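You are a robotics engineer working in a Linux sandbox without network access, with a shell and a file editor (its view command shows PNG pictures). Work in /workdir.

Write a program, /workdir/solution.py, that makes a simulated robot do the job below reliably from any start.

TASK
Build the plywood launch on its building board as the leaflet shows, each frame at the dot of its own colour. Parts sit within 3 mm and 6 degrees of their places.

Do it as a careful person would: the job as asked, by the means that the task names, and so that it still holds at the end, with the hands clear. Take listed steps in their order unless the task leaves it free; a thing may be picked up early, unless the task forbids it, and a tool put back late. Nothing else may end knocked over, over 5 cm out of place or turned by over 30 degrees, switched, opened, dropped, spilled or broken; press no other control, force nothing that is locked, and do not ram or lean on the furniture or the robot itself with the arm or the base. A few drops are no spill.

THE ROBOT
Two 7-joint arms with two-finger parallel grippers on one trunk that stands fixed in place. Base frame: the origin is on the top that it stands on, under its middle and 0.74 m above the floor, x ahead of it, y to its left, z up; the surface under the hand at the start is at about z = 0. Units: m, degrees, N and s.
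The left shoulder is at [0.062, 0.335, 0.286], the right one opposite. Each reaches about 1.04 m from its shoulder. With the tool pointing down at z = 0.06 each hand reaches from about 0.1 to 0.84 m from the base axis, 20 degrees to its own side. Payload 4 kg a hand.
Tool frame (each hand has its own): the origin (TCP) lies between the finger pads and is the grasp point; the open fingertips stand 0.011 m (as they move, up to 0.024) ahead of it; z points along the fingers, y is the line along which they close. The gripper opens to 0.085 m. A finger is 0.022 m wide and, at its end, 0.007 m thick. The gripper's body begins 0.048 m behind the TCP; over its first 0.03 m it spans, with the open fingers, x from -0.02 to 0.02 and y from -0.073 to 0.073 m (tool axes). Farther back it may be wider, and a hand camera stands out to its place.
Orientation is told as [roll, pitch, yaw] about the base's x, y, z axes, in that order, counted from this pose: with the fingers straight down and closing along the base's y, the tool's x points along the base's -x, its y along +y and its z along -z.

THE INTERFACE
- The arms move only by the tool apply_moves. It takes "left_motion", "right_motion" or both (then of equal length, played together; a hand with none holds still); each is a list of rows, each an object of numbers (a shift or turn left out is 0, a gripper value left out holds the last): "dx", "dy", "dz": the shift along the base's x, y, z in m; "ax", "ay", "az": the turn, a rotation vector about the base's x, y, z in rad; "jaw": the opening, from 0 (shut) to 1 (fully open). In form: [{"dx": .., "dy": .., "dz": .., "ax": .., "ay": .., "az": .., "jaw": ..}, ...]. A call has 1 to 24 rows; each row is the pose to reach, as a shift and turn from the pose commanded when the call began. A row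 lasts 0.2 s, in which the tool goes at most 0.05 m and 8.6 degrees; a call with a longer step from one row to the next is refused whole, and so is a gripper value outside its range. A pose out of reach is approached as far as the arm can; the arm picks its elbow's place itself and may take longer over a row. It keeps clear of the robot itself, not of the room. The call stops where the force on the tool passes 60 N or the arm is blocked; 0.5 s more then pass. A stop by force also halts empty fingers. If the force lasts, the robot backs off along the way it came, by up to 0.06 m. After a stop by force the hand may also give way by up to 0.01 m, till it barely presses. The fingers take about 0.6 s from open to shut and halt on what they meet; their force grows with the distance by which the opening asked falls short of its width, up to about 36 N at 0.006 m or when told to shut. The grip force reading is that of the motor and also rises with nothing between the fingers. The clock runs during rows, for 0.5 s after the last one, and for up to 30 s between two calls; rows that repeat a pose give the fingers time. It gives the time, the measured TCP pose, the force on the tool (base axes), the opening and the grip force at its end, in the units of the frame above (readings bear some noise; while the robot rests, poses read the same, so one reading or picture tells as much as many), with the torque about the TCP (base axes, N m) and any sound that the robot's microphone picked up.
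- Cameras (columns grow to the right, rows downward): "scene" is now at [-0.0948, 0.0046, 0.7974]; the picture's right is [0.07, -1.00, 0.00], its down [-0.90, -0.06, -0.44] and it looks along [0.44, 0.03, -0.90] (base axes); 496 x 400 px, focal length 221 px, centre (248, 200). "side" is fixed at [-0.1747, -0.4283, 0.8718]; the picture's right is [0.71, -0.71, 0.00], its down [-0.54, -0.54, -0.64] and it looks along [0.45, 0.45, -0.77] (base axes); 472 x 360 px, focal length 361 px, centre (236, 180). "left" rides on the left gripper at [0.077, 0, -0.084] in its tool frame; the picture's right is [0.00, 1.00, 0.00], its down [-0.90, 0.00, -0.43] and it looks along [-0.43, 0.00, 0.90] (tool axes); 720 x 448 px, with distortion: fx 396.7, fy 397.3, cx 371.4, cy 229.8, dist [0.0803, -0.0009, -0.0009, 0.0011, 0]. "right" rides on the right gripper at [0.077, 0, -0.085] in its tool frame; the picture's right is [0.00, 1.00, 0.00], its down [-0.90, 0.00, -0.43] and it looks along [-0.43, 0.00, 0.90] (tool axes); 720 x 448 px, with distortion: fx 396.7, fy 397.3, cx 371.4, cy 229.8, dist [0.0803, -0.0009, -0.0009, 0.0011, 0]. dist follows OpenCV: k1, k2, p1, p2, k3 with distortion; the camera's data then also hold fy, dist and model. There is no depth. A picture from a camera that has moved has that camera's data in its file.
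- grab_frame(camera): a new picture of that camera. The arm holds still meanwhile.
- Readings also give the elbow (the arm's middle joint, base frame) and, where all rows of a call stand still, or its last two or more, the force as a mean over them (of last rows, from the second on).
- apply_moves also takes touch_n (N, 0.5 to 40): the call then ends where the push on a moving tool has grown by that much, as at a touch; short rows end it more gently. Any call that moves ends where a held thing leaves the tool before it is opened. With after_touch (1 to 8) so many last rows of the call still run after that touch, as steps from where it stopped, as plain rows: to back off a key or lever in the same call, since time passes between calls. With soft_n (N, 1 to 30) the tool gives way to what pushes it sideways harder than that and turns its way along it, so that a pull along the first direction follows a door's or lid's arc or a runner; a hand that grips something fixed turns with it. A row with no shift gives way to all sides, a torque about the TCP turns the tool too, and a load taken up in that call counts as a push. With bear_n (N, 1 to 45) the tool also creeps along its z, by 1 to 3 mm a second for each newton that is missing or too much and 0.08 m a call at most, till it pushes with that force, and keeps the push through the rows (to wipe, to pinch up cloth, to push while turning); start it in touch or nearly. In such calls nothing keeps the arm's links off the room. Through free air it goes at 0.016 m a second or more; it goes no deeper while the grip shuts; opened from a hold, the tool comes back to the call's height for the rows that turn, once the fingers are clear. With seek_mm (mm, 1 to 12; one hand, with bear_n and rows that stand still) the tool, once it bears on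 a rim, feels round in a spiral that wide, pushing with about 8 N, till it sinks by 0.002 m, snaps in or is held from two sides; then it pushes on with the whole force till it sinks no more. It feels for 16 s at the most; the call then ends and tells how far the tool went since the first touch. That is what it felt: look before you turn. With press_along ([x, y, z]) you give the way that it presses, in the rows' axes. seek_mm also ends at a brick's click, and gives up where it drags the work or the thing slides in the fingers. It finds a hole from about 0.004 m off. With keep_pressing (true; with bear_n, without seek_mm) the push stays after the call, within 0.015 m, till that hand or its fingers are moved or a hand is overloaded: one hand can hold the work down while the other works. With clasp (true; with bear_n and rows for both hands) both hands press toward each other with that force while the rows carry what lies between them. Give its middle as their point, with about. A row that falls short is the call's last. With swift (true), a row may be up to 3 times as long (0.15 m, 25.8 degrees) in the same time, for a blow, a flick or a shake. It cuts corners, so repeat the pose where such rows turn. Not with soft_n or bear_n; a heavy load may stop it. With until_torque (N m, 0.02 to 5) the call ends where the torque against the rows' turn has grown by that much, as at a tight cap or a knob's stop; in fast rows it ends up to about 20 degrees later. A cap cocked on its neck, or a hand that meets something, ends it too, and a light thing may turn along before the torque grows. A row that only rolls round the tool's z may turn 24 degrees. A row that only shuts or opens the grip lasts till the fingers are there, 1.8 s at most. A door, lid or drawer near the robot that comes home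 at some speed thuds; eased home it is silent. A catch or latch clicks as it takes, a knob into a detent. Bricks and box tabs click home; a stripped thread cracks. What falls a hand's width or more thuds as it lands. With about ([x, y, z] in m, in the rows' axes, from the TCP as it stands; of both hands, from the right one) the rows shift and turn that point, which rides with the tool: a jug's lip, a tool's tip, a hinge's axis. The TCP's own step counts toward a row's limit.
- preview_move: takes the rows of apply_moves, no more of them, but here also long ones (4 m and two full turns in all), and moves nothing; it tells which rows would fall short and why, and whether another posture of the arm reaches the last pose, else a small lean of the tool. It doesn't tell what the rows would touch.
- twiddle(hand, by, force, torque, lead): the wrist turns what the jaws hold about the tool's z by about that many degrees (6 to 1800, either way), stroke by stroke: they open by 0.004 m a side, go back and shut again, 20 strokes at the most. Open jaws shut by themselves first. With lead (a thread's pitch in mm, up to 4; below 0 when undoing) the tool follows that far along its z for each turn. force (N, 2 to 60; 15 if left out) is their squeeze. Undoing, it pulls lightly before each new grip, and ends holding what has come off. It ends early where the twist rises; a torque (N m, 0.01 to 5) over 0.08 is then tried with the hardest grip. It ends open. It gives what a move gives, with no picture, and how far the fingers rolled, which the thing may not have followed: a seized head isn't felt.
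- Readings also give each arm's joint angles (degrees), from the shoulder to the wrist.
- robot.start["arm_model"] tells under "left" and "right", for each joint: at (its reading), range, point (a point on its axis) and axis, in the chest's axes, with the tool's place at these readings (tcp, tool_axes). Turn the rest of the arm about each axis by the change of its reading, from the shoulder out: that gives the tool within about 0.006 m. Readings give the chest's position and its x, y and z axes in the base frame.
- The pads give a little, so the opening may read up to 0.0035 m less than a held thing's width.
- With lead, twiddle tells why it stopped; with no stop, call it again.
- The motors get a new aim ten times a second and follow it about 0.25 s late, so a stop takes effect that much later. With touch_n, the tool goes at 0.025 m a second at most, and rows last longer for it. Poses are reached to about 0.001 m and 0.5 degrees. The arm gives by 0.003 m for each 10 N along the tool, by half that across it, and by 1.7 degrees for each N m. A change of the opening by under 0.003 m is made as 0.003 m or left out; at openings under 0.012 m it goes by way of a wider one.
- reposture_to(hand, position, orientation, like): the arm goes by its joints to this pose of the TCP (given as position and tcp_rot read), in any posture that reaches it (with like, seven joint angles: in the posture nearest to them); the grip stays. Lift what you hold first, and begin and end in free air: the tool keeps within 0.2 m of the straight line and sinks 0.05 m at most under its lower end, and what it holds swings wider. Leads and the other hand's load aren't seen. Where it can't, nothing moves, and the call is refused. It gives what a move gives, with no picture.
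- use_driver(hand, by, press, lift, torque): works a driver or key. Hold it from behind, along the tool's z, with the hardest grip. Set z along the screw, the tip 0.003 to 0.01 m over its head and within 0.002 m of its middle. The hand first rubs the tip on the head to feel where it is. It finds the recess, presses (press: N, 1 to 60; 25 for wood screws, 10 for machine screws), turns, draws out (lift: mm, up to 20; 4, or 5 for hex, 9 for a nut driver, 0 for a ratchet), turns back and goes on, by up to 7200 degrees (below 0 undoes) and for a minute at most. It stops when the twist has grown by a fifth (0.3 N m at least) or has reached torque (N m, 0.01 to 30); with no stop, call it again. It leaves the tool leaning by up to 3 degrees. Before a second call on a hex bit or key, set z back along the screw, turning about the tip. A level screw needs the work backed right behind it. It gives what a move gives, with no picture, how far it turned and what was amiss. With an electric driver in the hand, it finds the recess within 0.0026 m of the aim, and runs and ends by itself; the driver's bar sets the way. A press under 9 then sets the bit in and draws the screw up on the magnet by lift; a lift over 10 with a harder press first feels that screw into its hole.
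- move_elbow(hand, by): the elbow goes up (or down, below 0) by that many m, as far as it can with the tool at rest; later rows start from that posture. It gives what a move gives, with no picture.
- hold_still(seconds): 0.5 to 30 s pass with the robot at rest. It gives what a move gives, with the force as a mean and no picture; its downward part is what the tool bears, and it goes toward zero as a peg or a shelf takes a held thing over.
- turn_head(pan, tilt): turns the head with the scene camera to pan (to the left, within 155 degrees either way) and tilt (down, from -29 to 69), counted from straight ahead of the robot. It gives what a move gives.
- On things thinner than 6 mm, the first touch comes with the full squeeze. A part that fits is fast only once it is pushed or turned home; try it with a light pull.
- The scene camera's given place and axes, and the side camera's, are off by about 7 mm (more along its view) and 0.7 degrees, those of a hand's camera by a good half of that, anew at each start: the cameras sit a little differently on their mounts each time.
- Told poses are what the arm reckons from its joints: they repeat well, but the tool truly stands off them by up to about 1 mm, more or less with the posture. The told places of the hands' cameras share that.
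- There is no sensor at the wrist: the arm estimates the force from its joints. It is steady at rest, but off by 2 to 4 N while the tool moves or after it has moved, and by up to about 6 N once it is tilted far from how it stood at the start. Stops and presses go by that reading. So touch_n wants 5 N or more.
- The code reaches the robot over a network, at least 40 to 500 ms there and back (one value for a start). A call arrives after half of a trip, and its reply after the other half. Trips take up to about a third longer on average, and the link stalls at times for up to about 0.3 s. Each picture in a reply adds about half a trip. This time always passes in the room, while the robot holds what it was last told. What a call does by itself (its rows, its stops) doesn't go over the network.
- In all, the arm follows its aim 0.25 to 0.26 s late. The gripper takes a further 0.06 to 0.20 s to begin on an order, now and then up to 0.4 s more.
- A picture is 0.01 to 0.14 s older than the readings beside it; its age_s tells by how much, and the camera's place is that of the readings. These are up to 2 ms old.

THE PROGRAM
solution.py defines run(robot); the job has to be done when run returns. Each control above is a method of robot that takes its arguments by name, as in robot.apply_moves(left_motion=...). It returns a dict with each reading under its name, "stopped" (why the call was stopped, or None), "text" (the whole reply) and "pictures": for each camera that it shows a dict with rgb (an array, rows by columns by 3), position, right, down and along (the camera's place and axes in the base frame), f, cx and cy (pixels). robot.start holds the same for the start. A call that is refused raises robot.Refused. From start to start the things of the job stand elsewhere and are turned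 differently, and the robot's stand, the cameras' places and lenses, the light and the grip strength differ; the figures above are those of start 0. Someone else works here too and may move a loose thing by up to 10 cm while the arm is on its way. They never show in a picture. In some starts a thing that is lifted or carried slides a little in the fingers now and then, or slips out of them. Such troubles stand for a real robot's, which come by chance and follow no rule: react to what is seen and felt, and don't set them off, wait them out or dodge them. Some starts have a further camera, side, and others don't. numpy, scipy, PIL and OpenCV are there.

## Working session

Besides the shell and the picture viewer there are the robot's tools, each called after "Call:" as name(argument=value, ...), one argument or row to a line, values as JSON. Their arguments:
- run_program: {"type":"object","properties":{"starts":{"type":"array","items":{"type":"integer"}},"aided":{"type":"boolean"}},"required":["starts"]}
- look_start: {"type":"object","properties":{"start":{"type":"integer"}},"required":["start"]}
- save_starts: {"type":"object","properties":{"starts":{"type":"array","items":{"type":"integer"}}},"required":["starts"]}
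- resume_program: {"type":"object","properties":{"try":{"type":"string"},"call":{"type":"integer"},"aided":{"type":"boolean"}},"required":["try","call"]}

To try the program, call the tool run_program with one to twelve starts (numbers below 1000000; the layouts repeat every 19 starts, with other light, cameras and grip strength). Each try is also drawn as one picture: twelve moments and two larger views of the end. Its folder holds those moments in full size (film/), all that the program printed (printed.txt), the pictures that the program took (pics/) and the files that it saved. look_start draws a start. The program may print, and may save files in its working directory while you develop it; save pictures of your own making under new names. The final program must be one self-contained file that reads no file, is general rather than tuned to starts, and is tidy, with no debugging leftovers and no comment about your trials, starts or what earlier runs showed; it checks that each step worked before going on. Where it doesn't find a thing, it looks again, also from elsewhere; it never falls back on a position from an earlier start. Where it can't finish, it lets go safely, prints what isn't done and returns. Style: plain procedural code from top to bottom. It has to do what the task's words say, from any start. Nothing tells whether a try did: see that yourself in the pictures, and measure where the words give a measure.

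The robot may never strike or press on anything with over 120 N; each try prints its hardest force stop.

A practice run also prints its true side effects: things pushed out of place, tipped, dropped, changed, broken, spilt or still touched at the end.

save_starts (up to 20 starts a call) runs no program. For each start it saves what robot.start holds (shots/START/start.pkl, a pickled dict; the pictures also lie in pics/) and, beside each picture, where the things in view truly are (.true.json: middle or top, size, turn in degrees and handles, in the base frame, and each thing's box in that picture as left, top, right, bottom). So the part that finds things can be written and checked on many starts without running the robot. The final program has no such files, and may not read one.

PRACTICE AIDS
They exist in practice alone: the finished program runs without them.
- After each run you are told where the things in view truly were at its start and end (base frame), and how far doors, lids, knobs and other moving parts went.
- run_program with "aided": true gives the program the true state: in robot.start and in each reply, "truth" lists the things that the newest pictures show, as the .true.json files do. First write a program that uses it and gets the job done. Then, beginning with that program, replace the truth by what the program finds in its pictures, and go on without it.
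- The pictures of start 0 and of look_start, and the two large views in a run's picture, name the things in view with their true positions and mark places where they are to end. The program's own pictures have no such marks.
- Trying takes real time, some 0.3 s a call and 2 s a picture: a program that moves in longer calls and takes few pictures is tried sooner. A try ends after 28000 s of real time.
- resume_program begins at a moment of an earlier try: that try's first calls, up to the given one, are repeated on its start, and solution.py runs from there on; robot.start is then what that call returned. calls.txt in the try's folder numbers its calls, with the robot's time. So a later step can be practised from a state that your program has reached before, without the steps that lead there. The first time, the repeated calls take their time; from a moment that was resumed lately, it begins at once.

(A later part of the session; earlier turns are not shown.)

```bash
cd /workdir && cat p8_pick.py
```

```text
# ---------------------------------------------------------------- choosing a grip

HOVER = 0.06


def usual_grips(kind):
    """(Cost, the tool's pose in the part's frame, width) of the best ways to grip a part that stands upright."""
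    for x, y, z, yaw, width, cost in GRIPS[kind]:
        for turned in range(0, 360, 30) if yaw is None else (yaw, yaw + 180):
            for lean in (0, 15, -15, 30, -30, 45, -45):
                sine = np.sin(np.radians(lean))
                tip = shift(x * MM, y * MM, z * MM + 0.011 * abs(sine)) @ turn("z", turned) @ shift(-0.008 * sine)
                yield cost, tip @ turn("y", lean) @ TOOL_DOWN @ shift(z=-fingertip(width * MM)), width * MM


def pinch_grips(kind, axis, low, high, taper=0.01, slant=0):
    """The same for the ways to pinch a pair of faces, from any side; those that the pads cover well cost least."""
    skin, k, width = carry(turn("y", -slant), SHAPES[kind]["skin"]), "xyz".index(axis), (high - low) * MM
    one, two = [skin[abs(skin[:, k] / MM - level) < 0.51 * taper] for level in (low + taper / 2, high - taper / 2)]
    if width > FULL_OPENING - 0.0079 or not len(two):
        return
    contact = one[cdist(np.delete(one, k, 1), np.delete(two, k, 1)).min(1) < 0.0035]
    across = pose(np.eye(3)[k] * (low + high) / 2 * MM) @ (turn("z", 90), np.eye(4), turn("x", 90))[k]
    spins = [turn("y", slant) @ turn("z", spin) for spin in range(0, 180, 20 if FITS[kind][0] == 0 and axis == "y" else 180)]
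    for T in [across @ turn("y", angle) @ turn("z", flip) for angle in range(0, 360, 15) for flip in (0, 180)]:
        u, _, v = carry(inv(T), contact).T
        lever = carry(inv(T), skin.mean(0))[[0, 2]]
        for offset in np.linspace(u.min() - 0.006, u.max() + 0.006, 11):
            strip = 0.011 - abs(u - offset)
            for tip in v[strip > 0].min(initial=1) + np.array([3.3, 4, 4.7, 6, 9, 14]) * MM:
                inside = np.minimum(strip, tip - v)
                if 0.0028 < inside.max() and tip < 1:
                    covered = np.c_[u, v][inside > 0]
                    cost = 2.2 + 0.008 / (inside.max() - 0.0016) + 0.01 / (length(np.ptp(covered, axis=0)) + 0.002) + 20 * length(covered.mean(0) - lever)
                    for spin in spins:
                        yield cost, spin @ T @ shift(offset, 0, tip - fingertip(width)), width


@functools.cache
def grips_of(kind):
    grips = list(usual_grips(kind)) + [grip for faces in PINCHES[kind] for grip in pinch_grips(kind, *faces)]
    return [np.array(column) for column in zip(*grips)]


def ranked_grips(kind, T, steepest, shuffle):
    """(Cost, grip, width) of the grips that come down on a part at this pose, cheapest first, the pinches somewhat shuffled."""
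    costs, grips, widths = grips_of(kind)
    leans = 180 - tilt(T @ grips)
    order = np.argsort(costs + leans / 30 + (costs > 2) * np.random.default_rng(0).uniform(0, shuffle, len(costs)))
    for k in order[leans[order] < steepest]:
        if bench_room(T @ grips[k], widths[k]) > 0.0012 and hand_room(grips[k], widths[k], SHAPES[kind]["skin"], 0) > -0.4 * MM:
            yield costs[k] + leans[k] / 30, grips[k], widths[k]


def jaw_room(tool, width, points):
    """The opening at which the fingers best pass a part of this width, and what its lack of room costs."""
    best, shut = (np.inf, None), hand_room(tool, width, points)
    for gap, cost in ((0.008, 0), (0.0055, 0.3), (0.004, 0.6), (0.0025, 1.4), (0.0016, 8)):
        if shut > 0.0003 and cost < best[0]:
            wide = min(width + 2 * gap, FULL_OPENING)
            room = min(hand_room(tool, wide, points), shut)
            if room > 0.0003:
                best = min(best, (cost + 500 * max(0.005 - room, 0) + 8 * (room < 0.0012), wide))
    return best[::-1]


def cloud_near(T, thing):
    """Points of all other things near a part at this pose. The board and the racks are lowered, as fingertips may graze them."""
    points = np.r_[cloud(cell["fixtures"]) - 0.002 * UP, cloud(known_things(thing))]
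    return points[length(points - T[:3, 3]) < 0.26]


def seat_of(thing):
    """Where a part is to go, as the part under it stands."""
    for host in cell["things"]:
        if host["kind"] == FITS[thing["kind"]][3] and host["home"]:
            return host["pose"] @ inv(host["seat"]) @ thing["seat"]
    return cell["board"] @ thing["seat"]


def plan_seat(hand, thing, in_hand, width):
    """The best way to put a part that is held so in its place: (cost, the part's pose, the opening to let go, posture)."""
    period, lean, best = FITS[thing["kind"]][0], 180 - tilt(in_hand), (np.inf, None, None, None)
    if lean > 55:
        return best
    seat, points = seat_of(thing), cloud_near(seat_of(thing), thing)
    for yaw in range(0, 360, period or 30):
        tool = seat @ turn("z", yaw) @ inv(in_hand)
        wide, cost = jaw_room(tool, width, points)
        cost += lean / 30
        if period == 0:  # The other hand's camera is to see a small, round part between the fingers.
            cost += 2 * (unit(shoulder(other(hand)) * [1, 1, 0] - seat[:3, 3]) @ tool[:3, 1]) ** 2
        if cost < best[0]:
            angles, strain = best_posture(hand, [shift(z=HOVER) @ tool, tool], load_with(wide, thing["kind"], in_hand), alone(hand))
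            if cost + strain < best[0]:
                best = (cost + strain, seat @ turn("z", yaw), wide, angles)
    return best


def seating_grips(thing):
    """(Cost, grip, width) of a choice of the grips that have room where the part is fitted."""
    seat, points, grips = seat_of(thing), cloud_near(seat_of(thing), thing), []
    for cost, grip, width in ranked_grips(thing["kind"], seat, 50, 4):
        tight = min(jaw_room(seat @ turn("z", yaw) @ grip, width, points)[1] for yaw in range(0, 360, FITS[thing["kind"]][0] or 180))
        if tight < np.inf:
            grips.append((cost + tight + (180 - tilt(grip)) / 30, grip, width))
        if len(grips) == 300:
            break
    return sorted(grips, key=lambda grip: grip[0])


def partners(grips, first, first_width, needed=0.003):
    """(Cost, grip, width) of those of the grips with which a second hand can come in and the first can then leave."""
    wider = 2 * HANDOVER_GAP
    for cost, grip, width in grips:
        stages = [(first, first_width, grip @ shift(z=-back), width + wider) for back in (0, 0.025, 0.06)]
        stages += [(grip, width, first @ shift(z=-back), first_width + wider) for back in (0, 0.025, 0.06)]
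        room = 0.008
        for a, a_width, b, b_width in stages + [(*stage[2:], *stage[:2]) for stage in stages]:
            if room > needed:
                room = hand_room(a, a_width, carry(b, hand_edges(round(b_width, 4))), room)
        if room > needed:
            yield cost + 400 * (0.008 - room), grip, width


def can_stand(kind, grip, width):
    """Whether a part that is gripped so can be stood upright on the mat."""
    return kind not in ("keel", "mast") and not kind.endswith("frame") and tilt(grip) > 130 and bench_room(grip, width) > 0.0012


def way_to(tool):
    """The tool's poses on the way in to a grip and up from it."""
    return [tool @ shift(z=-0.08), tool, shift(z=HOVER) @ tool, shift(z=HOVER + 0.03) @ tool]


def plan_grip(thing, to_seat):
    """The best (hand, grip, width, opening) to take a part; if to_seat, counting the way on to its place."""
    kind, points, best, spare = thing["kind"], cloud_near(thing["pose"], thing), (np.inf, None), 60
    second_grips = functools.cache(lambda: seating_grips(thing))
    _, usual, across = next(usual_grips(kind))
    has_place = functools.cache(lambda hand: bool(plan_aside(hand, kind, inv(usual), across, np.eye(4))))

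    def onward(hand, grip, width, limit):
        if not to_seat:
            return 10 * (not can_stand(kind, grip, width)) + 10 * (not has_place(hand))
        straight = plan_seat(hand, thing, inv(grip), width)[0]
        if straight < np.inf or limit < 6:
            return straight
        return 9 if can_stand(kind, grip, width) else 6 + next(partners(second_grips(), grip, width), [24])[0]

    for cost, grip, width in ranked_grips(kind, thing["pose"], 60, 2):
        if cost + 0.3 > best[0] or spare < 0:
            break
        tool = thing["pose"] @ grip
        wide, tight = jaw_room(tool, width, points)
        for hand in HANDS:
            total = cost + tight + thing["failed"].count((hand, round(heading(tool) / 30))) * 3
            if total < best[0]:
                total += best_posture(hand, way_to(tool), load_with(wide), alone(hand))[1]
            if total < best[0]:
                total += onward(hand, grip, width, best[0] - total)
                spare -= 1 if best[0] < 25 else 0.2
            if total < best[0]:
                best = (total, (hand, grip, width, wide))
    if best[1]:  # DEV
        note("grip", kind, best[1][0], "cost %.1f" % best[0], brief(best[1][1] @ TOOL_DOWN), "w %.1f %.1f" % (best[1][2] / MM, best[1][3] / MM))  # DEV
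    return best[1]


# ---------------------------------------------------------------- pushing a part into the open

def pushes(thing, own, points):
    """(Cost, bearing, offset from the middle, distance) of the pushes that a lying part can follow.

    Those cost least that leave it where the fingers have room to grip it, on level ground, far from the walls and the robot."""
    heights, centre, spread = relief(obstacles(thing), 0.002, 0), pose(own.mean(0)), own[:, :2].var(0).sum()
    about = np.concatenate([own[::len(own) // 60] + carry(turn("z", yaw), (gap, 0, 0)) for yaw in range(0, 360, 45) for gap in (0.008, 0.018)])
    sunk = (own[:, 2] < heights(own) - 0.002).sum()
    grips = list(ranked_grips(thing["kind"], thing["pose"], 50, 4))
    grips = [grips[k] for k in np.unique((np.linspace(0, 1, 50, endpoint=False) ** 2 * len(grips)).astype(int)) if grips]
    for bearing, part in itertools.product(range(0, 360, 20), (0, 0.2, -0.2, 0.4, -0.4)):
        ahead, across, _ = turn("z", bearing)[:3, :3].T
        aside = part * np.ptp(own @ across)
        for k, distance in enumerate(np.arange(0.004, 0.11, 0.004)):
            rate = distance / (spread + aside ** 2)
            moved = centre @ pose(rate * spread * ahead) @ turn("z", -np.degrees(rate * aside)) @ inv(centre)
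            if abs(rate * aside) > 0.8 or (own[:, 2] < heights(carry(moved, own)) - 0.002).sum() > 1.2 * sunk + 2:
                break
            if k in (1, 3, 6, 10, 15, 20, 26):
                near = carry(moved, about)
                walls = np.minimum(to_furniture(near), np.minimum(*[to_robot(near, hand, alone(hand)) for hand in HANDS]))
                rise = heights(near) - np.median(heights(carry(moved, own)))
                cramped = np.mean((rise > 0.002) + 0.2 * (rise < -0.002) + np.clip(1 - walls / 0.12, 0, 2))
                free = sum(hand_room(moved @ thing["pose"] @ grip, min(width + 0.008, FULL_OPENING), points, 0.002) > 0.0015 for _, grip, width in grips)
                yield 20 * cramped + 12 / (1 + free / 2) + 10 * distance + 4 * abs(part), bearing, aside, distance


def free_run(tool, points, ahead):
    """How far the shut hand can go from this pose in a direction before it meets one of the points."""
    sides = hand_boxes(0).reshape(-1, 3, 2) * MM
    crossings = (carry(inv(tool), points)[:, None, :, None] - sides) / (ahead @ tool[:3, :3] + 1e-9)[:, None]
    enter, leave = crossings.min(3).max(2), crossings.max(3).min(2)
    return enter[(enter < leave) & (leave > 0)].min(initial=1)


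def pushing_poses(own, points, bearing, aside):
    """(Cost, pose) at which the shut fingers can come down among the points, right behind a part, to push it on this bearing."""
    ahead, across, _ = turn("z", bearing)[:3, :3].T
    for lean, yaw in itertools.product((0, 25, -25, 45, -45), (0, 90, 180, 270)):
        tips = upright((own.mean(0) + aside * across - 0.3 * ahead) * [1, 1, 0], bearing + yaw, lean)
        corners = carry(tips, hand_corners(0))
        lowest = corners[corners[:, 2] < corners[:, 2].min() + 0.0005].mean(0)
        tips = pose(tips[:3, 3] * [1, 1, 0] - lowest + 0.005 * np.sign(aside) * across) @ tips
        for height in np.arange(own[:, 2].min() + 0.0005, own[:, 2].max() - 0.002, 0.004)[:8]:
            run, higher = [free_run(shift(z=height + rise) @ tips, own[::len(own) // 400 + 1], ahead) for rise in (0, 0.0025)]
            tool = pose(height * UP + (run - 0.003) * ahead) @ tips
            if higher < min(run + 0.012, 0.6) and hand_room(tool, 0, points) > 0.001 and free_run(tool @ shift(z=-0.06), own, tool[:3, 2]) > 0.06:
                yield abs(lean) / 20 + 100 * (height - own[:, 2].min()), tool
                break


def plan_push(thing):
    """The hand, its pose, its posture and the shift that best bring a part into the open; somewhat shuffled from try to try."""
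    points, own = cloud_near(thing["pose"], thing), carry(thing["pose"], SHAPES[thing["kind"]]["skin"])
    poses, random = functools.cache(lambda *line: list(pushing_poses(own, points, *line))), np.random.default_rng(len(thing["failed"]))
    best = (np.inf,)
    for cost, bearing, aside, distance in sorted((cost + random.uniform(0, 2), *rest) for cost, *rest in pushes(thing, own, points)):
        way = carry(turn("z", bearing), (distance + 0.003, 0, 0))
        for more, tool in poses(bearing, aside) if cost < best[0] else ():
            path = [tool @ shift(z=-0.06), tool, pose(way / 2) @ tool, pose(way) @ tool, pose(way) @ tool @ shift(z=-0.06)]
            if cost + more < best[0] and all(hand_room(T, 0, points) > 0.001 for T in path) and free_run(tool, points, unit(way)) > length(way):
                for hand in HANDS:
                    angles = best_posture(hand, path, load_with(0), alone(hand))[0]
                    if angles is not None:
                        best = (cost + more, hand, tool, angles, way)
                        DEV["push"] = (bearing, aside, distance)  # DEV
    return best[1:]


def push(thing, hand, tool, angles, way):
    """Pushes a part along with the shut fingers, gently."""
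    note("shove", thing["kind"], hand, brief(inv(cell["board"]) @ tool @ TOOL_DOWN), np.round(cell["board"][:3, :3].T @ way * 1e3))  # DEV
    park(other(hand))
    set_opening(hand, 0)
    travel(hand, tool @ shift(z=-0.06), angles)
    thing["failed"].append("pushed")
    lose_track(thing, pose(way) @ thing["pose"], True)
    if not move(hand, tool, 0.004, touch_n=10)["stopped"] or difference(tool_pose(hand), tool)[0] < 0.002:
        note("  touched", cell["reading"]["stopped"], brief(inv(tool) @ tool_pose(hand)), cell["reading"][hand + "_wrist_force"])  # DEV
        move(hand, pose(way) @ tool, 0.004, touch_n=14)
        note("  slid", cell["reading"]["stopped"], brief(inv(pose(way) @ tool) @ tool_pose(hand)), cell["reading"][hand + "_wrist_force"])  # DEV
        move(hand, pose(-0.002 * unit(way)) @ tool_pose(hand))
    move_freely(hand, tool_pose(hand) @ shift(z=-0.06), 0.01)


# ---------------------------------------------------------------- taking a part

def look_closely(hand, thing, views, part):
    """Adds a picture and gives the part's pose, fitted anew; it is Trouble if the part isn't where it was."""
    kind, screens, ranges = thing["kind"], obstacles(thing), part * thing["leeway"]
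    views.append(take_picture(hand))
    T, share = settle(kind, thing["pose"], views[-1:], screens, ranges)
    note("close", kind, round(share, 2), brief(inv(thing["pose"]) @ T), true_error(kind, T))  # DEV
    keep(views[-1], [(SHAPES[kind], T)], "close " + kind)  # DEV
    if share < 0.4:
        lose_track(thing, thing["pose"], thing["fallen"] or thing["tries"] > 2)
        raise Trouble(f"the {kind} isn't where it was")
    thing["pose"] = settle(kind, T, views, screens, ranges / 3)[0] if len(views) > 1 else T
    return thing["pose"]


def take(hand, kind, grip, width, wide, look):
    """Brings the open fingers in about a part, whose pose look() measures on the way, and shuts them on it."""
    depth = fingertip(width) - carry(inv(grip), SHAPES[kind]["points"])[:, 2].min()
    move_freely(hand, look(np.array([0.7, 1, 0.5, 1, 0.5, 1])) @ grip @ shift(z=-min(depth + 0.012, 0.05)))
    tool = look(0.4) @ grip
    move_freely(hand, tool @ shift(z=-min(depth + 0.004, 0.045)))
    for _ in range(3):
        if move(hand, tool, 0.005, touch_n=8)["stopped"] or difference(tool_pose(hand), tool)[0] < 0.0005:
            break
    note("down", cell["reading"]["stopped"], brief(inv(tool) @ tool_pose(hand)), cell["reading"][hand + "_wrist_force"])  # DEV
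    if difference(tool_pose(hand), tool)[0] > 0.0025:
        raise Trouble(f"the fingers met something on the way to the {kind}")
    set_opening(hand, 0)
    note("shut", cell["reading"][hand + "_opening"], cell["reading"][hand + "_gripper_force"], cell["reading"][hand + "_wrist_force"])  # DEV
    if not holds(hand, width):
        set_opening(hand, wide)
        raise Trouble(f"the fingers missed the {kind}")


def hover_at(hand, tool, wide):
    """Brings the opened hand to before a grip."""
    park(other(hand))
    set_opening(hand, wide)
    travel(hand, tool @ shift(z=-0.08), best_posture(hand, way_to(tool), load_with(wide))[0])


def way_out(thing, tool):
    """The shift after which a part that is held so can go straight up without taking along what lies over it."""
    others = [(model, T) for model, T in obstacles() if length(carry(T, model["skin"]) - tool[:3, 3]).min() < 0.3]
    points = np.r_[part_points(thing["kind"], tool @ thing["in hand"], 400), carry(tool, hand_edges(round(thing["width"], 4))[::2])]
    points = points + np.random.default_rng(0).uniform(-1.5, 1.5, points.shape) * MM
    points = points[~hidden(points, points, others)]

    def caught(way):
        legs = [hidden(points + way, points, others), hidden(points + way + 0.15 * UP, points + way, others), to_furniture(points + way) < 0]
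        return np.sum(legs) + 5 * way.any() + 100 * length(way)

    ways = [far * unit(carry(turn("z", yaw), (1, 0, rise))) for far in (0.006, 0.012, 0.024, 0.04) for rise in (0.15, 1) for yaw in range(0, 360, 30)]
    DEV["caught"] = caught  # DEV
    return min([np.zeros(3)] + ways * int(caught(np.zeros(3)) > 5), key=caught)


def pick(thing, to_seat=True):
    """Takes a part and lifts it clear; gives the hand that holds it."""
    choice = plan_grip(thing, to_seat)
    hopeless = choice is None or (thing["fallen"] and "pushed" not in (["pushed"] + thing["failed"])[-2:])
    hopeless = hopeless or force_slide(thing)  # DEV
    pushing = hopeless and plan_push(thing)
    if pushing:
        push(thing, *pushing)
        raise Trouble(f"the {thing['kind']} lay badly and was pushed along")
    if choice is None:
        lose_track(thing, thing["pose"], True)
        raise Trouble(f"no hand can get at the {thing['kind']}")
    hand, grip, width, wide = choice
    tool, views = thing["pose"] @ grip, list(thing["views"])
    thing["failed"].append((hand, round(heading(tool) / 30)))
    hover_at(hand, tool, wide)
    try:
        take(hand, thing["kind"], grip, width, wide, lambda part: look_closely(hand, thing, views, part))
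    except Trouble:
        move(hand, tool_pose(hand) @ shift(z=min(-0.08 - (inv(tool) @ tool_pose(hand))[2, 3], 0)))
        if thing["pose"] is not None:
            lose_track(thing, thing["pose"], True)
        raise
    thing.update({"width": width, "in hand": inv(grip), "pose": None})
    cell["held"][hand] = thing
    tool = tool_pose(hand)
    if thing["fallen"]:
        tool = pose(way_out(thing, tool)) @ tool
        note("way out", brief(inv(tool_pose(hand)) @ tool))  # DEV
        move(hand, tool, 0.004)
    move(hand, shift(z=0.024) @ tool, 0.008)
    move_freely(hand, shift(z=HOVER) @ tool)
    thing["failed"].pop()
    return hand


def fit_in_hand(hand, views, leeway):
    """Sets right how the part lies in the hand; tells whether the views show it there."""
    thing, tool = cell["held"][hand], tool_pose(hand)
    model, pads = SHAPES[thing["kind"]], tool @ shift(z=fingertip(thing["width"]) - 0.008)

    def place(x):
        return pads @ nudge(x) @ inv(pads) @ tool @ thing["in hand"]

    swing = leeway / max(length(carry(inv(pads) @ held_pose(hand), model["points"])).max(), 0.04)
    x, share, count = fit([(view, model, place) for view in views], [leeway, 0.0015, leeway, 0.012, swing, 0.012],
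                          [leeway, 0.002, leeway, 0, swing, 0], obstacles())
    note("  held", np.round(x * 1e3, 1), round(share, 2), count, true_error(thing["kind"], place(x)))  # DEV
    for view in views:  # DEV
        keep(view, built() + [(model, place(x))], "held " + thing["kind"])  # DEV
    if share > 0.4:
        thing["in hand"] = inv(tool) @ place(x)
    return share > 0.4


def both_views():
    """A picture by each hand, in which the other hand may hide things."""
    views = [take_picture(hand) for hand in HANDS]
    for hand, view in zip(HANDS, views):
        view["screens"].append((hand_shape(opening(other(hand)), 15), tool_pose(other(hand))))
    return views


# ---------------------------------------------------------------- passing a part from hand to hand

HANDOVER_GAP = 0.005
HANDOVER_BACK = 0.13


def plan_meeting(hand, grip, width):
    """Where the hands best meet, low over the bench: the part's pose and the postures of the holding and the taking arm."""
    thing, taker, random = cell["held"][hand], other(hand), np.random.default_rng(0)
    grips = {hand: inv(thing["in hand"]), taker: grip}
    left, right = grips["left"][:3, 2], grips["right"][:3, 2]
    facing = Rotation.align_vectors([(0, -1, 0), -UP], unit(np.array([left - right, left + right + 0.01 * grip[:3, 0]])), weights=[10, 1])[0]
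    loads, heights, best = {hand: load_of(hand), taker: load_with(width + 2 * HANDOVER_GAP)}, skyline(), (np.inf,)
    for _ in range(80):
        turned = Rotation.from_rotvec(random.normal(0, [0.3, 0.6, 0.4]) * random.uniform(0.3, 1.3)) * facing
        place = np.array([random.uniform(0.3, 0.46), random.uniform(-0.3, 0.2), 0])
        T = pose(place, turned.as_matrix()) @ pose(-grip[:3, 3])
        riders = np.concatenate([carry(T @ grips[h] @ shift(z=-back), loads[h]) for h in HANDS for back in (0, HANDOVER_BACK)])
        for rise in (0.04, 0.08):
            goal = shift(z=(heights(riders) - riders[:, 2]).max() + rise) @ T
            cost = 8 * (goal @ grip)[2, 3] + 10 * heights(place)
            if cost + 0.6 < best[0] and to_furniture(riders + (goal - T)[:3, 3]).min() > 0.02:
                first, strain = best_posture(hand, [goal @ grips[hand], goal @ grips[hand] @ shift(z=-HANDOVER_BACK)], loads[hand], alone(hand))
                if cost + strain < best[0]:
                    second, more = best_posture(taker, [goal @ grip @ shift(z=-HANDOVER_BACK), goal @ grip], np.array([[0, 0, -0.2]]), [first])
                    if cost + strain + more < best[0] and arm_room(taker, second[None], loads[taker], [first])[0] > 0.01:
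                        best = (cost + strain + more, goal, first, second)
    return best[1:]


def hand_over(hand):
    """Passes the held part to the other hand, in a grip with which that one can fit it; tells whether there is such a grip."""
    thing, taker = cell["held"][hand], other(hand)
    options = itertools.islice(partners(seating_grips(thing), inv(thing["in hand"]), thing["width"]), 30)
    options = [(cost + plan_seat(taker, thing, inv(grip), width)[0], grip, width) for cost, grip, width in options]
    for cost, grip, width in sorted(options, key=lambda option: option[0])[:8]:
        meeting = plan_meeting(hand, grip, width) if cost < np.inf else ()
        if meeting:
            break
    else:
        return False

    def look(part):
        views = both_views()
        if not fit_in_hand(hand, views, 0.005 * np.max(part)) and not fit_in_hand(hand, views, 0.015):
            raise Trouble(f"the {thing['kind']} wasn't seen in the hand")
        if not any(partners([(0, grip, width)], inv(thing["in hand"]), thing["width"], 0.001)):
            raise Trouble(f"the {thing['kind']} has slid out of the other hand's reach")
        return held_pose(hand)

    T, first, second = meeting
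    note("meet", "%.1f" % cost, brief(grip @ TOOL_DOWN), width, brief(inv(cell["board"]) @ T), np.round(first), np.round(second))  # DEV
    wide, start, leaving = width + 2 * HANDOVER_GAP, T @ grip @ shift(z=-HANDOVER_BACK), taker
    park(taker)
    set_opening(taker, wide)
    travel(hand, T @ inv(thing["in hand"]), first)
    travel(taker, start, second)
    try:
        move_freely(taker, start @ shift(z=HANDOVER_BACK - 0.08))
        take(taker, thing["kind"], grip, width, wide, look)
        in_hand, loose, leaving = inv(tool_pose(taker)) @ held_pose(hand), thing["width"] + 2 * HANDOVER_GAP, hand
        thing.update({"width": width, "in hand": in_hand})
        cell["held"] = {taker: thing}
        set_opening(hand, loose)
    finally:
        move(leaving, tool_pose(leaving) @ shift(z=-0.03), 0.008)
        move(leaving, tool_pose(leaving) @ shift(z=-0.1 if leaving == hand else -0.04))
    park(hand)
    return True


# ---------------------------------------------------------------- putting a part aside

def over_board(thing):
    points = carry(inv(cell["board"]) @ thing["pose"], SHAPES[thing["kind"]]["points"])
    return (to_box(points, np.array([-0.03, -0.058, 0]), np.array([0.3, 0.058, 0.2])) < 0).any()


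def free_places(kind, rest):
    """(Cost, pose) at which a part, resting so, would be on the bare mat, those with room about them and in good reach first."""
    board, taken = cell["board"], np.ones((300, 300), np.uint8)
    taken[tuple((carry(inv(board), cloud(obstacles()))[:, :2] / 0.005 + 150).astype(int).clip(0, 299).T)] = 0
    room = cv2.distanceTransform(cv2.erode(taken, np.ones((2, 2))), cv2.DIST_L2, 5) * 0.005
    places = np.array([shift(x, y) @ turn("z", yaw) @ rest for x in np.arange(-0.36, 0.49, 0.03)
                       for y in np.arange(-0.15, 0.34, 0.03) for yaw in range(0, 360, 45)])
    points = part_points(kind, np.eye(4), 60) @ places[:, :3, :3].transpose(0, 2, 1) + places[:, None, :3, 3]
    spare = room[tuple(np.moveaxis((points[..., :2] / 0.005 + 150).astype(int).clip(0, 299), -1, 0))]
    points, places = carry(board, points), board @ places
    spare = functools.reduce(np.minimum, [spare, to_furniture(points) - 0.02] + [to_robot(points, hand) - 0.03 for hand in HANDS]).min(1)
    stretch = np.min([abs(length((points.mean(1) - shoulder(hand))[:, :2]) - 0.36) for hand in HANDS], 0)
    costs = 60 * np.maximum(0.05 - spare, 0) + 5 * stretch
    return [(costs[k], places[k]) for k in np.argsort(costs) if spare[k] > 0.012]


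def plan_aside(hand, kind, in_hand, width, rest):
    """The best place on the mat for a part that is held so: its pose there, the opening to let go, and the arm's posture."""
    points, best, places = cloud(obstacles()), (np.inf,), free_places(kind, rest)
    places = [(cost + 2 * length((T - tool_pose(hand))[:3, 3]), T) for cost, T in places if length(T[:3, 3] - shoulder(hand)) < 0.8]
    for cost, T in sorted(places, key=lambda place: place[0])[:500]:
        if cost + 0.5 < best[0]:
            tool = T @ inv(in_hand)
            wide, tight = jaw_room(tool, width, points)
            angles, strain = best_posture(hand, [shift(z=HOVER) @ tool, tool], load_with(width, kind, in_hand), alone(hand))
            if cost + tight + strain < best[0]:
                best = (cost + tight + strain, T, wide, angles)
    return best[1:]


def put_aside(hand):
    """Puts the held part on a free piece of the mat: upright where the grip allows, else as it hangs."""
    thing = cell["held"][hand]
    kind, in_hand, width = thing["kind"], thing["in hand"], thing["width"]
    park(other(hand))
    stood = can_stand(kind, inv(in_hand), width) and plan_aside(hand, kind, in_hand, width, np.eye(4))
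    place = stood or plan_aside(hand, kind, in_hand, width, shift(z=load_of(hand)[:, 2].max()) @ TOOL_DOWN @ in_hand)
    if not place:
        raise Trouble(f"there is no free place for the {kind}")
    T, wide, angles = place
    tool = T @ inv(in_hand)
    note("aside", kind, brief(inv(cell["board"]) @ T))  # DEV
    travel(hand, shift(z=HOVER) @ tool, angles)
    move_freely(hand, shift(z=0.012) @ tool)
    move(hand, shift(z=-0.005) @ tool, 0.001, touch_n=5)
    note("set down", cell["reading"]["stopped"], brief(inv(tool) @ tool_pose(hand)), cell["reading"][hand + "_wrist_force"])  # DEV
    note_pose(thing, T, leeway(kind))
    if thing["fallen"] or not stood:
        lose_track(thing, T, True)
    let_go(hand, wide)


def let_go(hand, wide):
    """Opens the fingers and takes the hand up."""
    del cell["held"][hand]
    set_opening(hand, wide)
    move_freely(hand, shift(z=HOVER) @ tool_pose(hand), 0.008)
```

```bash
cd /workdir && cat p4_arm.py
```

```text
# ---------------------------------------------------------------- what the program knows as it goes

HANDS = ("left", "right")
cell = {}


class Trouble(Exception):
    """A step that didn't work out."""


class Blocked(Trouble):
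    """A move that the arm can't make."""


def other(hand):
    return HANDS[1 - HANDS.index(hand)]


def tool_pose(hand):
    reading = cell["reading"]
    rotation = Rotation.from_euler("xyz", reading[hand + "_tcp_rot"], degrees=True).as_matrix()
    return pose(reading[hand + "_position"], rotation) @ TOOL_DOWN


def joints(hand):
    return np.array(cell["reading"][hand + "_joint angles"], float)


def opening(hand):
    return float(np.clip(cell["reading"][hand + "_opening"], 0, FULL_OPENING))


# ---------------------------------------------------------------- the arms' kinematics

def arm_chain(hand, angles):
    """For rows of joint angles: a point on each joint's axis, the axes, and the tool's pose."""
    start = cell["start"]
    model = start["arm_model"][hand]
    turns = np.radians(angles - model["at"])
    R = np.tile(np.array(start["chest axes"], float).T, (len(angles), 1, 1))
    p = np.tile(np.array(start["chest position"], float), (len(angles), 1))
    points, axes = [], []
    for k, (point, axis) in enumerate(zip(np.array(model["point"]), unit(np.array(model["axis"])))):
        points.append(R @ point + p)
        axes.append(R @ axis)
        R = R @ Rotation.from_rotvec(turns[:, k, None] * axis).as_matrix()
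        p = points[-1] - R @ point
    tools = np.tile(np.eye(4), (len(angles), 1, 1))
    tools[:, :3, :3] = R @ np.array(model["tool_axes"]).T
    tools[:, :3, 3] = R @ np.array(model["tcp"]) + p
    return np.stack(points, 1), np.stack(axes, 1), tools


def shoulder(hand):
    start = cell["start"]
    return start["chest position"] + np.array(start["arm_model"][hand]["point"][0]) @ start["chest axes"]


def reach(hand, angles, goal, rounds=12):
    """From each row of joint angles, the least change that brings the tool to the goal; and whether it got there."""
    angles = np.array(angles, float)
    for _ in range(rounds):
        points, axes, tools = arm_chain(hand, angles)
        miss = np.c_[goal[:3, 3] - tools[:, :3, 3],
                     0.3 * Rotation.from_matrix(goal[:3, :3] @ tools[:, :3, :3].transpose(0, 2, 1)).as_rotvec()]
        there = np.linalg.norm(miss, axis=1) < 0.3 * MM
        if there.all():
            break
        J = np.concatenate([np.cross(axes, tools[:, None, :3, 3] - points), 0.3 * axes], 2)
        step = (J @ np.linalg.solve(J.transpose(0, 2, 1) @ J + 1e-4 * np.eye(6), miss[..., None]))[..., 0]
        angles += np.degrees(step / np.maximum(1, abs(step).max(1, keepdims=True) / 0.6))
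    return angles, there


def joint_room(hand, angles):
    """Degrees to spare at the tightest joint; the joints that turn about the links count less."""
    limits = np.array(cell["start"]["arm_model"][hand]["range"])
    return (np.minimum(angles - limits[:, 0], limits[:, 1] - angles) * [0.4, 1, 0.4, 2, 0.4, 1, 0.4]).min(1)


def arm_balls(points):
    """Middles and radii of balls that cover the arm from the shoulder to the wrist's last joint."""
    links = [(1, 3, (0, 0.25, 0.5, 0.75)), (3, 5, (0, 0.25, 0.5, 0.75)), (5, 6, (0, 0.35, 0.7, 1))]
    middles = [points[:, a] + t * (points[:, b] - points[:, a]) for a, b, steps in links for t in steps]
    return np.stack(middles, 1), np.array([65, 55, 50, 55, 70, 50, 45, 45, 60, 45, 42, 42]) * MM


# ---------------------------------------------------------------- the room

def to_segment(points, a, b):
    a, b = np.array(a, float), np.array(b, float)
    t = np.clip((points - a) @ (b - a) / ((b - a) @ (b - a)), 0, 1)
    return length(points - a - t[..., None] * (b - a))


def to_box(points, low, high):
    inside = np.minimum(points - low, high - points)
    return length(np.minimum(inside, 0)) - np.maximum(least(inside), 0)


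def to_furniture(points):
    """Distance to the two walls and to the leaflets that stand behind the building board."""
    x, y, _ = np.moveaxis(carry(inv(cell["board"]), points), -1, 0)
    room = np.minimum(x + 0.44, 0.505 - y)
    for leaflet in cell["leaflets"]:
        x, y, z = np.moveaxis(carry(inv(leaflet), points), -1, 0)
        beside, before = abs(x) - 0.213, np.maximum(0.498 * z - 0.867 * (y + 0.003), z - 0.268)
        room = np.minimum(room, np.where((beside > 0) & (before > 0), np.hypot(beside, before), np.maximum(beside, before)))
    return room


def to_column(points, hand):
    foot = shoulder(hand)
    return np.minimum(to_segment(points, (*foot[:2], 0), (*foot[:2], 0.2)) - 0.048,
                      length(points - (*foot[:2], 0.286)) - 0.068)


def to_robot(points, hand, rivals=None):
    """Distance to the head's post and to the other arm, as it stands or else in any of the rival postures."""
    post = np.minimum(to_segment(points, (-0.01, 0, 0.09), (-0.12, 0, 0.8)) - 0.03,
                      to_box(points, np.array([-0.07, -0.045, 0]), np.array([0.07, 0.045, 0.095])))
    room = np.minimum(post, to_column(points, other(hand)))
    hand_balls = np.array([(0, 0, 0, 35), (0, 0, -45, 70), (0, 0, -120, 58), (65, 0, -110, 52), (55, 0, -155, 60)]) * MM
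    if other(hand) in cell["held"]:
        thing = cell["held"][other(hand)]
        hand_balls = np.r_[hand_balls, [(*point, 0.015) for point in part_points(thing["kind"], thing["in hand"], 24)]]
    places, _, tools = arm_chain(other(hand), np.array([joints(other(hand))] if rivals is None else rivals))
    middles, radii = arm_balls(places)
    for arm, tool in zip(middles, tools):
        gaps = cdist(points.reshape(-1, 3), np.r_[arm, carry(tool, hand_balls[:, :3])]) - np.r_[radii, hand_balls[:, 3]]
        room = np.minimum(room, least(gaps).reshape(room.shape))
    return room


def arm_room(hand, angles, load, rivals=None):
    """For rows of joint angles, the room (m) about the arm and about the points that ride with the tool."""
    points, _, tools = arm_chain(hand, angles)
    middles, radii = arm_balls(points)
    arm = np.minimum(np.minimum(to_furniture(middles), to_robot(middles, hand, rivals)), middles[..., 2] - 0.09)
    arm[:, 6:] = np.minimum(arm[:, 6:], to_column(middles[:, 6:], hand))
    riders = load @ tools[:, :3, :3].transpose(0, 2, 1) + tools[:, None, :3, 3]
    about = np.minimum(np.minimum(to_furniture(riders), to_robot(riders, hand, rivals)), to_column(riders, hand))
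    return np.minimum((arm - radii)[:, 1:].min(1), about.min(1))


def best_posture(hand, goals, load, rivals=None, margin=0.009):
    """Joint angles at the first of the goals from which the arm goes best along all of them, and their cost."""
    side = 1 if hand == "left" else -1
    to_wrist = carry(goals[0], (0, 0, -0.31)) - shoulder(hand)
    bearing = np.degrees(np.arctan2(to_wrist[1], to_wrist[0]))
    last = side * (heading(goals[0] @ TOOL_DOWN) - bearing)
    seeds = [(-side * bearing + k * swing, 15 + 0.4 * abs(swing), swing, 105, 0, 60, 180 - last)
             for swing in (-75, -50, -25, -10, 0, 10, 25, 50, 75) for k in (0.4, 0.9)]
    angles, good = reach(hand, seeds, goals[0], 16)
    first = angles = (angles[good] + 180) % 360 - 180
    cost = np.zeros(len(first))
    for goal in goals:
        if not len(first):
            break
        angles, there = reach(hand, angles, goal)
        spare, room = joint_room(hand, angles), arm_room(hand, angles, load, rivals)
        elbow = arm_chain(hand, angles)[0][:, 3, 2]
        cost = np.maximum(cost, 0.1 * np.maximum(15 - spare, 0) + 60 * np.maximum(0.04 - room, 0) + 3 * (0.71 - elbow)
                          + 0.003 * abs(angles[:, 2]))
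        good = there & (spare > 4) & (room > margin)
        first, angles, cost = first[good], angles[good], cost[good]
    return (first[np.argmin(cost)], cost.min()) if len(first) else (None, np.inf)


# ---------------------------------------------------------------- things on the bench

def next_part():
    return next((thing for thing in cell["things"] if not thing["home"]), None)


def obstacles(without=None):
    """All that stands on the bench, as (shape, pose)."""
    return cell["fixtures"] + [(SHAPES[thing["kind"]], thing["pose"]) for thing in cell["things"]
                               if thing["pose"] is not None and thing is not without]


def cloud(things):
    return np.concatenate([carry(T, model["skin"]) for model, T in things] + [np.zeros((0, 3))])


def relief(things, step, spread):
    """A function that gives the height of the things under points, on a grid of this step; each is spread by so many cells."""
    def index(points):
        return tuple(np.moveaxis(np.clip((points[..., :2] + 1) / step, 0, len(heights) - 1).astype(int), -1, 0))

    points, heights = cloud(things), np.zeros((round(2 / step),) * 2, np.float32)
    np.maximum.at(heights, index(points), points[:, 2])
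    heights = cv2.erode(cv2.dilate(heights, np.ones((2 * spread + 5,) * 2)), np.ones((5, 5)))
    return lambda places: heights[index(places)]


def skyline():
    """A function that gives the height that the hands keep above when they travel."""
    heights = relief(obstacles(), 0.01, 3)
    return lambda places: np.maximum(heights(places), 0.05 if cell["fixtures"] else 0.11)


def bench_room(tool, width):
    """The hand's room above the mat, which the fingertips may graze."""
    return min(0.03, carry(tool, hand_corners(width))[:, 2].min() + 0.002)


def hand_room(tool, width, points, room=None):
    """The distance from the hand at this pose and opening to the nearest of the points; at most the room given, else that above the mat."""
    room = bench_room(tool, width) if room is None else room
    local = carry(inv(tool), points)
    local = local[(abs(local[:, 0]) < 0.13) & (abs(local[:, 1]) < 0.1) & (local[:, 2] < 0.055)]
    for b in hand_boxes(width) * MM:
        margin = max(room, 0)
        near = (local[:, 2] < b[5] + margin) & (local[:, 0] > b[0] - margin) & (local[:, 0] < b[1] + margin)
        room = to_box(local[near], b[0::2], b[1::2]).min(initial=room)
    return room


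def part_points(kind, T, count):
    own = SHAPES[kind]["points"]
    return carry(T, own[::max(1, len(own) // count)])


def load_with(width, kind=None, in_hand=None):
    """Points of a hand and of the part that it holds, in the tool's frame."""
    return hand_corners(width) if kind is None else np.r_[hand_corners(width), part_points(kind, in_hand, 60)]


def load_of(hand):
    thing = cell["held"].get(hand, {})
    return load_with(opening(hand), thing.get("kind"), thing.get("in hand"))


# ---------------------------------------------------------------- moving

def holds(hand, width):
    """Whether the fingers stand about as far apart as a part is wide."""
    return width - min(0.005, 0.7 * width) < opening(hand) < width + 0.004


def held_pose(hand):
    return tool_pose(hand) @ cell["held"][hand]["in hand"]


def lose_track(thing, T, fallen):
    """Notes that a part is no longer at the pose T, and whether it may have fallen over."""
    thing.update(pose=None, home=False, last=T, fallen=fallen)


def send(command, **arguments):
    try:
        cell["reading"] = getattr(cell["robot"], command)(**arguments)
    except cell["robot"].Refused as refusal:
        note("refusal", str(refusal)[:200])  # DEV
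        raise Blocked(f"{command} was refused: {refusal}") from None
    if "left the tool" in (cell["reading"]["stopped"] or ""):
        note("LEFT", cell["reading"]["stopped"])  # DEV
        cell["reading"] = cell["robot"].hold_still(seconds=1)
    for hand in list(cell["held"]):
        if not holds(hand, cell["held"][hand]["width"]):
            lose_track(cell["held"][hand], held_pose(hand), True)
            thing = cell["held"].pop(hand)
            note("LOST", cell["reading"]["stopped"], opening(hand), brief(tool_pose(hand)))  # DEV
            send("hold_still", seconds=1)
            note("then", cell["reading"]["stopped"], opening(hand))  # DEV
            raise Trouble(f"the {thing['kind']} slipped out of the fingers")
    return cell["reading"]


def rows_to(hand, goal, step):
    now = tool_pose(hand)
    way = np.r_[goal[:3, 3] - now[:3, 3], Rotation.from_matrix(goal[:3, :3] @ now[:3, :3].T).as_rotvec()]
    count = int(np.ceil(max(min(np.linalg.norm(way[:3]) / step, 24), np.linalg.norm(way[3:]) / 0.12, 1)))
    return [dict(zip(("dx", "dy", "dz", "ax", "ay", "az"), (way * k / count).tolist())) for k in range(1, count + 1)]


def move(hand, goal, step=0.03, **options):
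    """A short, straight move of the tool."""
    return send("apply_moves", **{hand + "_motion": rows_to(hand, goal, step)}, **options)


def arrived(hand, goal):
    distance, angle = difference(tool_pose(hand), goal)
    return distance < 0.006 and angle < 3


def check_arrived(hand, goal):
    if not arrived(hand, goal):
        note("SHORT", "%.3f m %.1f deg" % difference(tool_pose(hand), goal), cell["reading"][hand + "_wrist_force"])  # DEV
        raise Blocked(f"the {hand} hand didn't get there ({cell['reading']['stopped'] or 'it fell short'})")


def move_freely(hand, goal, step=0.03):
    """A move through free air; if it falls short with nothing pushing on the hand, it is made good once."""
    reading = move(hand, goal, step)
    if not arrived(hand, goal) and not reading["stopped"] and length(np.array(reading[hand + "_wrist_force"])) < 10:
        move(hand, goal, step)
    check_arrived(hand, goal)


def move_exactly(hand, goal):
    """A move that is made good till the readings agree with the goal."""
    for _ in range(3):
        move_freely(hand, goal, 0.01)
        distance, angle = difference(tool_pose(hand), goal)
        if distance < 0.0003 and angle < 0.2:
            break


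def set_opening(hand, width):
    send("apply_moves", **{hand + "_motion": [{"jaw": float(np.clip(width / FULL_OPENING, 0, 1))}] * 2})


def headroom(hand, angles, load, heights):
    """For rows of joint angles, how far the points that ride with the tool are above the things on the bench."""
    tools = arm_chain(hand, angles)[2]
    riders = load @ tools[:, :3, :3].transpose(0, 2, 1) + tools[:, None, :3, 3]
    return (riders[..., 2] - heights(riders)).min(1)


def way_is_clear(hand, start, end, load, heights):
    """Whether the arm can go straight by its joints between two postures."""
    angles = np.linspace(start, end, max(3, int(abs(end - start).max() / 4)))
    tcp = arm_chain(hand, angles)[2][:, :3, 3]
    if to_segment(tcp, tcp[0], tcp[-1] + 1e-6).max() > 0.15 or tcp[:, 2].min() < min(tcp[[0, -1], 2]) - 0.035:
        return False
    if headroom(hand, angles, load, heights).min() < 0.018:
        return False
    room = arm_room(hand, angles, load)
    return bool((room > np.minimum(0.025, np.minimum(room[0], room[-1]) - 0.002)).all())


def ladder(hand, T, start, load, heights):
    """(Pose, posture) pairs above a pose of the tool, clear of all things, that it can go straight to: right up, else aslant."""
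    [start], _ = reach(hand, [start], T)
    needed = min(arm_room(hand, start[None], load)[0] - 0.002, 0.009)
    lowest = min(headroom(hand, start[None], load, heights)[0] - 0.001, 0.02)
    for way in [UP] + [carry(turn("z", yaw), (0.8, 0, 1)) for yaw in range(0, 360, 45)]:
        rungs, angles = [], start
        for rise in np.arange(0, 0.3, 0.025):
            [angles], [there] = reach(hand, [angles], shift(*rise * way) @ T)
            above = headroom(hand, angles[None], load, heights)[0]
            if not there or joint_room(hand, angles[None])[0] < 1 or arm_room(hand, angles[None], load)[0] < needed or above < lowest:
                break
            if above > 0.02:
                rungs.append((shift(*rise * way) @ T, angles))
        if rungs:
            return rungs[:1] + rungs[1:6:2]
    return []


def plan_way(hand, goal, angles, barred):
    """The (pose, posture) pairs of a short way: straight up, on by the joints, and to straight above the goal."""
    load, heights, random = load_of(hand), skyline(), np.random.default_rng(len(barred))
    starts, ends = ladder(hand, tool_pose(hand), joints(hand), load, heights), ladder(hand, goal, angles, load, heights)
    if not starts or not ends:
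        raise Blocked(f"the {hand} hand has no room to rise")
    between = starts[0][1] + random.uniform(-0.3, 1.3, (600, 1)).clip(0, 1) * (ends[0][1] - starts[0][1])
    between += random.normal(0, 1, (600, 7)) * random.uniform(0.3, 1, (600, 1)) * [35, 25, 25, 25, 25, 25, 30]
    good = ((joint_room(hand, between) > 6) & (arm_room(hand, between, load) > 0.04) & (headroom(hand, between, load, heights) > 0.04)
            & (arm_chain(hand, between)[2][:, 2, 2] < 0.2))
    stops = starts + ends + [(arm_chain(hand, q[None])[2][0], q) for q in between[good][:80]]
    postures = np.array([q for _, q in stops])
    last = range(len(starts), len(starts) + len(ends))
    costs = abs(postures[:, None] - postures).max(2) + 40
    costs[:, last] += [200 * T[2, 3] for T, _ in ends]
    queue = [(200 * T[2, 3] + costs[k, last].min(), 200 * T[2, 3], [k]) for k, (T, _) in enumerate(starts)]
    reached = set()
    while queue:
        _, cost, way = heapq.heappop(queue)
        if way[-1] in reached or (len(way) > 1 and (any(abs(postures[way[-2:]] - leg).max() < 12 for leg in barred)
                                                    or not way_is_clear(hand, *postures[way[-2:]], load, heights))):
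            continue
        if way[-1] in last:
            return [stops[k] for k in way]
        reached.add(way[-1])
        for k in set(range(len(starts), len(stops))) - reached:
            step = cost + costs[way[-1], k]
            heapq.heappush(queue, (step + (0 if k in last else costs[k, last].min()), step, way + [k]))
    raise Blocked(f"the {hand} arm has no clear way")


def swing(hand, angles):
    """Goes by the joints to a posture; the robot tips a held thing only a little at a time, so that takes several stages."""
    ups = arm_chain(hand, np.linspace(joints(hand), angles, 20))[2][:, 2, :3]
    stages = 1 + int(length(np.diff(ups, axis=0)).sum() / 0.45) * (hand in cell["held"])
    for posture in np.linspace(joints(hand), angles, stages + 1)[1:]:
        [T] = arm_chain(hand, posture[None])[2]
        rotation = Rotation.from_matrix(T[:3, :3] @ TOOL_DOWN[:3, :3]).as_euler("xyz", degrees=True)
        send("reposture_to", hand=hand, position=T[:3, 3].tolist(), orientation=rotation.tolist(), like=posture.tolist())
        if not arrived(hand, T):
            break


def travel(hand, goal, angles=None):
    """Takes the tool up, over everything on the bench, and down to the goal."""
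    if angles is None:
        angles = best_posture(hand, [goal], load_of(hand))[0]
    if angles is None:
        raise Blocked(f"the {hand} arm has no posture for the place")
    barred = []
    while len(barred) < 5:
        way = plan_way(hand, goal, angles, barred)
        if way[0][0][2, 3] > tool_pose(hand)[2, 3] + 0.003:
            move_freely(hand, way[0][0])
        for (_, before), (T, posture) in zip(way, way[1:]):
            try:
                swing(hand, posture)
            except Blocked:
                note("refused", hand, np.round(before), np.round(posture))  # DEV
                barred.append(np.array([before, posture]))
                break
            check_arrived(hand, T)
        else:
            if way[-1][0][2, 3] > goal[2, 3] + 0.003:
                move_freely(hand, goal)
            return
    raise Blocked(f"the {hand} arm has no way that the robot takes")


def upright(position, yaw, lean=0):
    """The tool pointing down; a lean above 0 tips the fingers toward the camera's side."""
    return pose(position) @ turn("z", yaw) @ turn("y", lean) @ TOOL_DOWN


def park(hand):
    """Takes the hand up and aside, out of the other arm's way."""
    if hand == "left":
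        goal = upright((0.33, cell["board"][1, 3] + 0.28, 0.3), 180)
    else:
        goal = upright((0.27, -0.6, 0.3), 130)
    if difference(tool_pose(hand), goal)[0] > 0.02:
        travel(hand, goal)
    cell["parked"][hand] = joints(hand)


def alone(hand):
    """The other arm's posture as it will be when the hand works by itself."""
    return [cell["parked"][other(hand)]]
```

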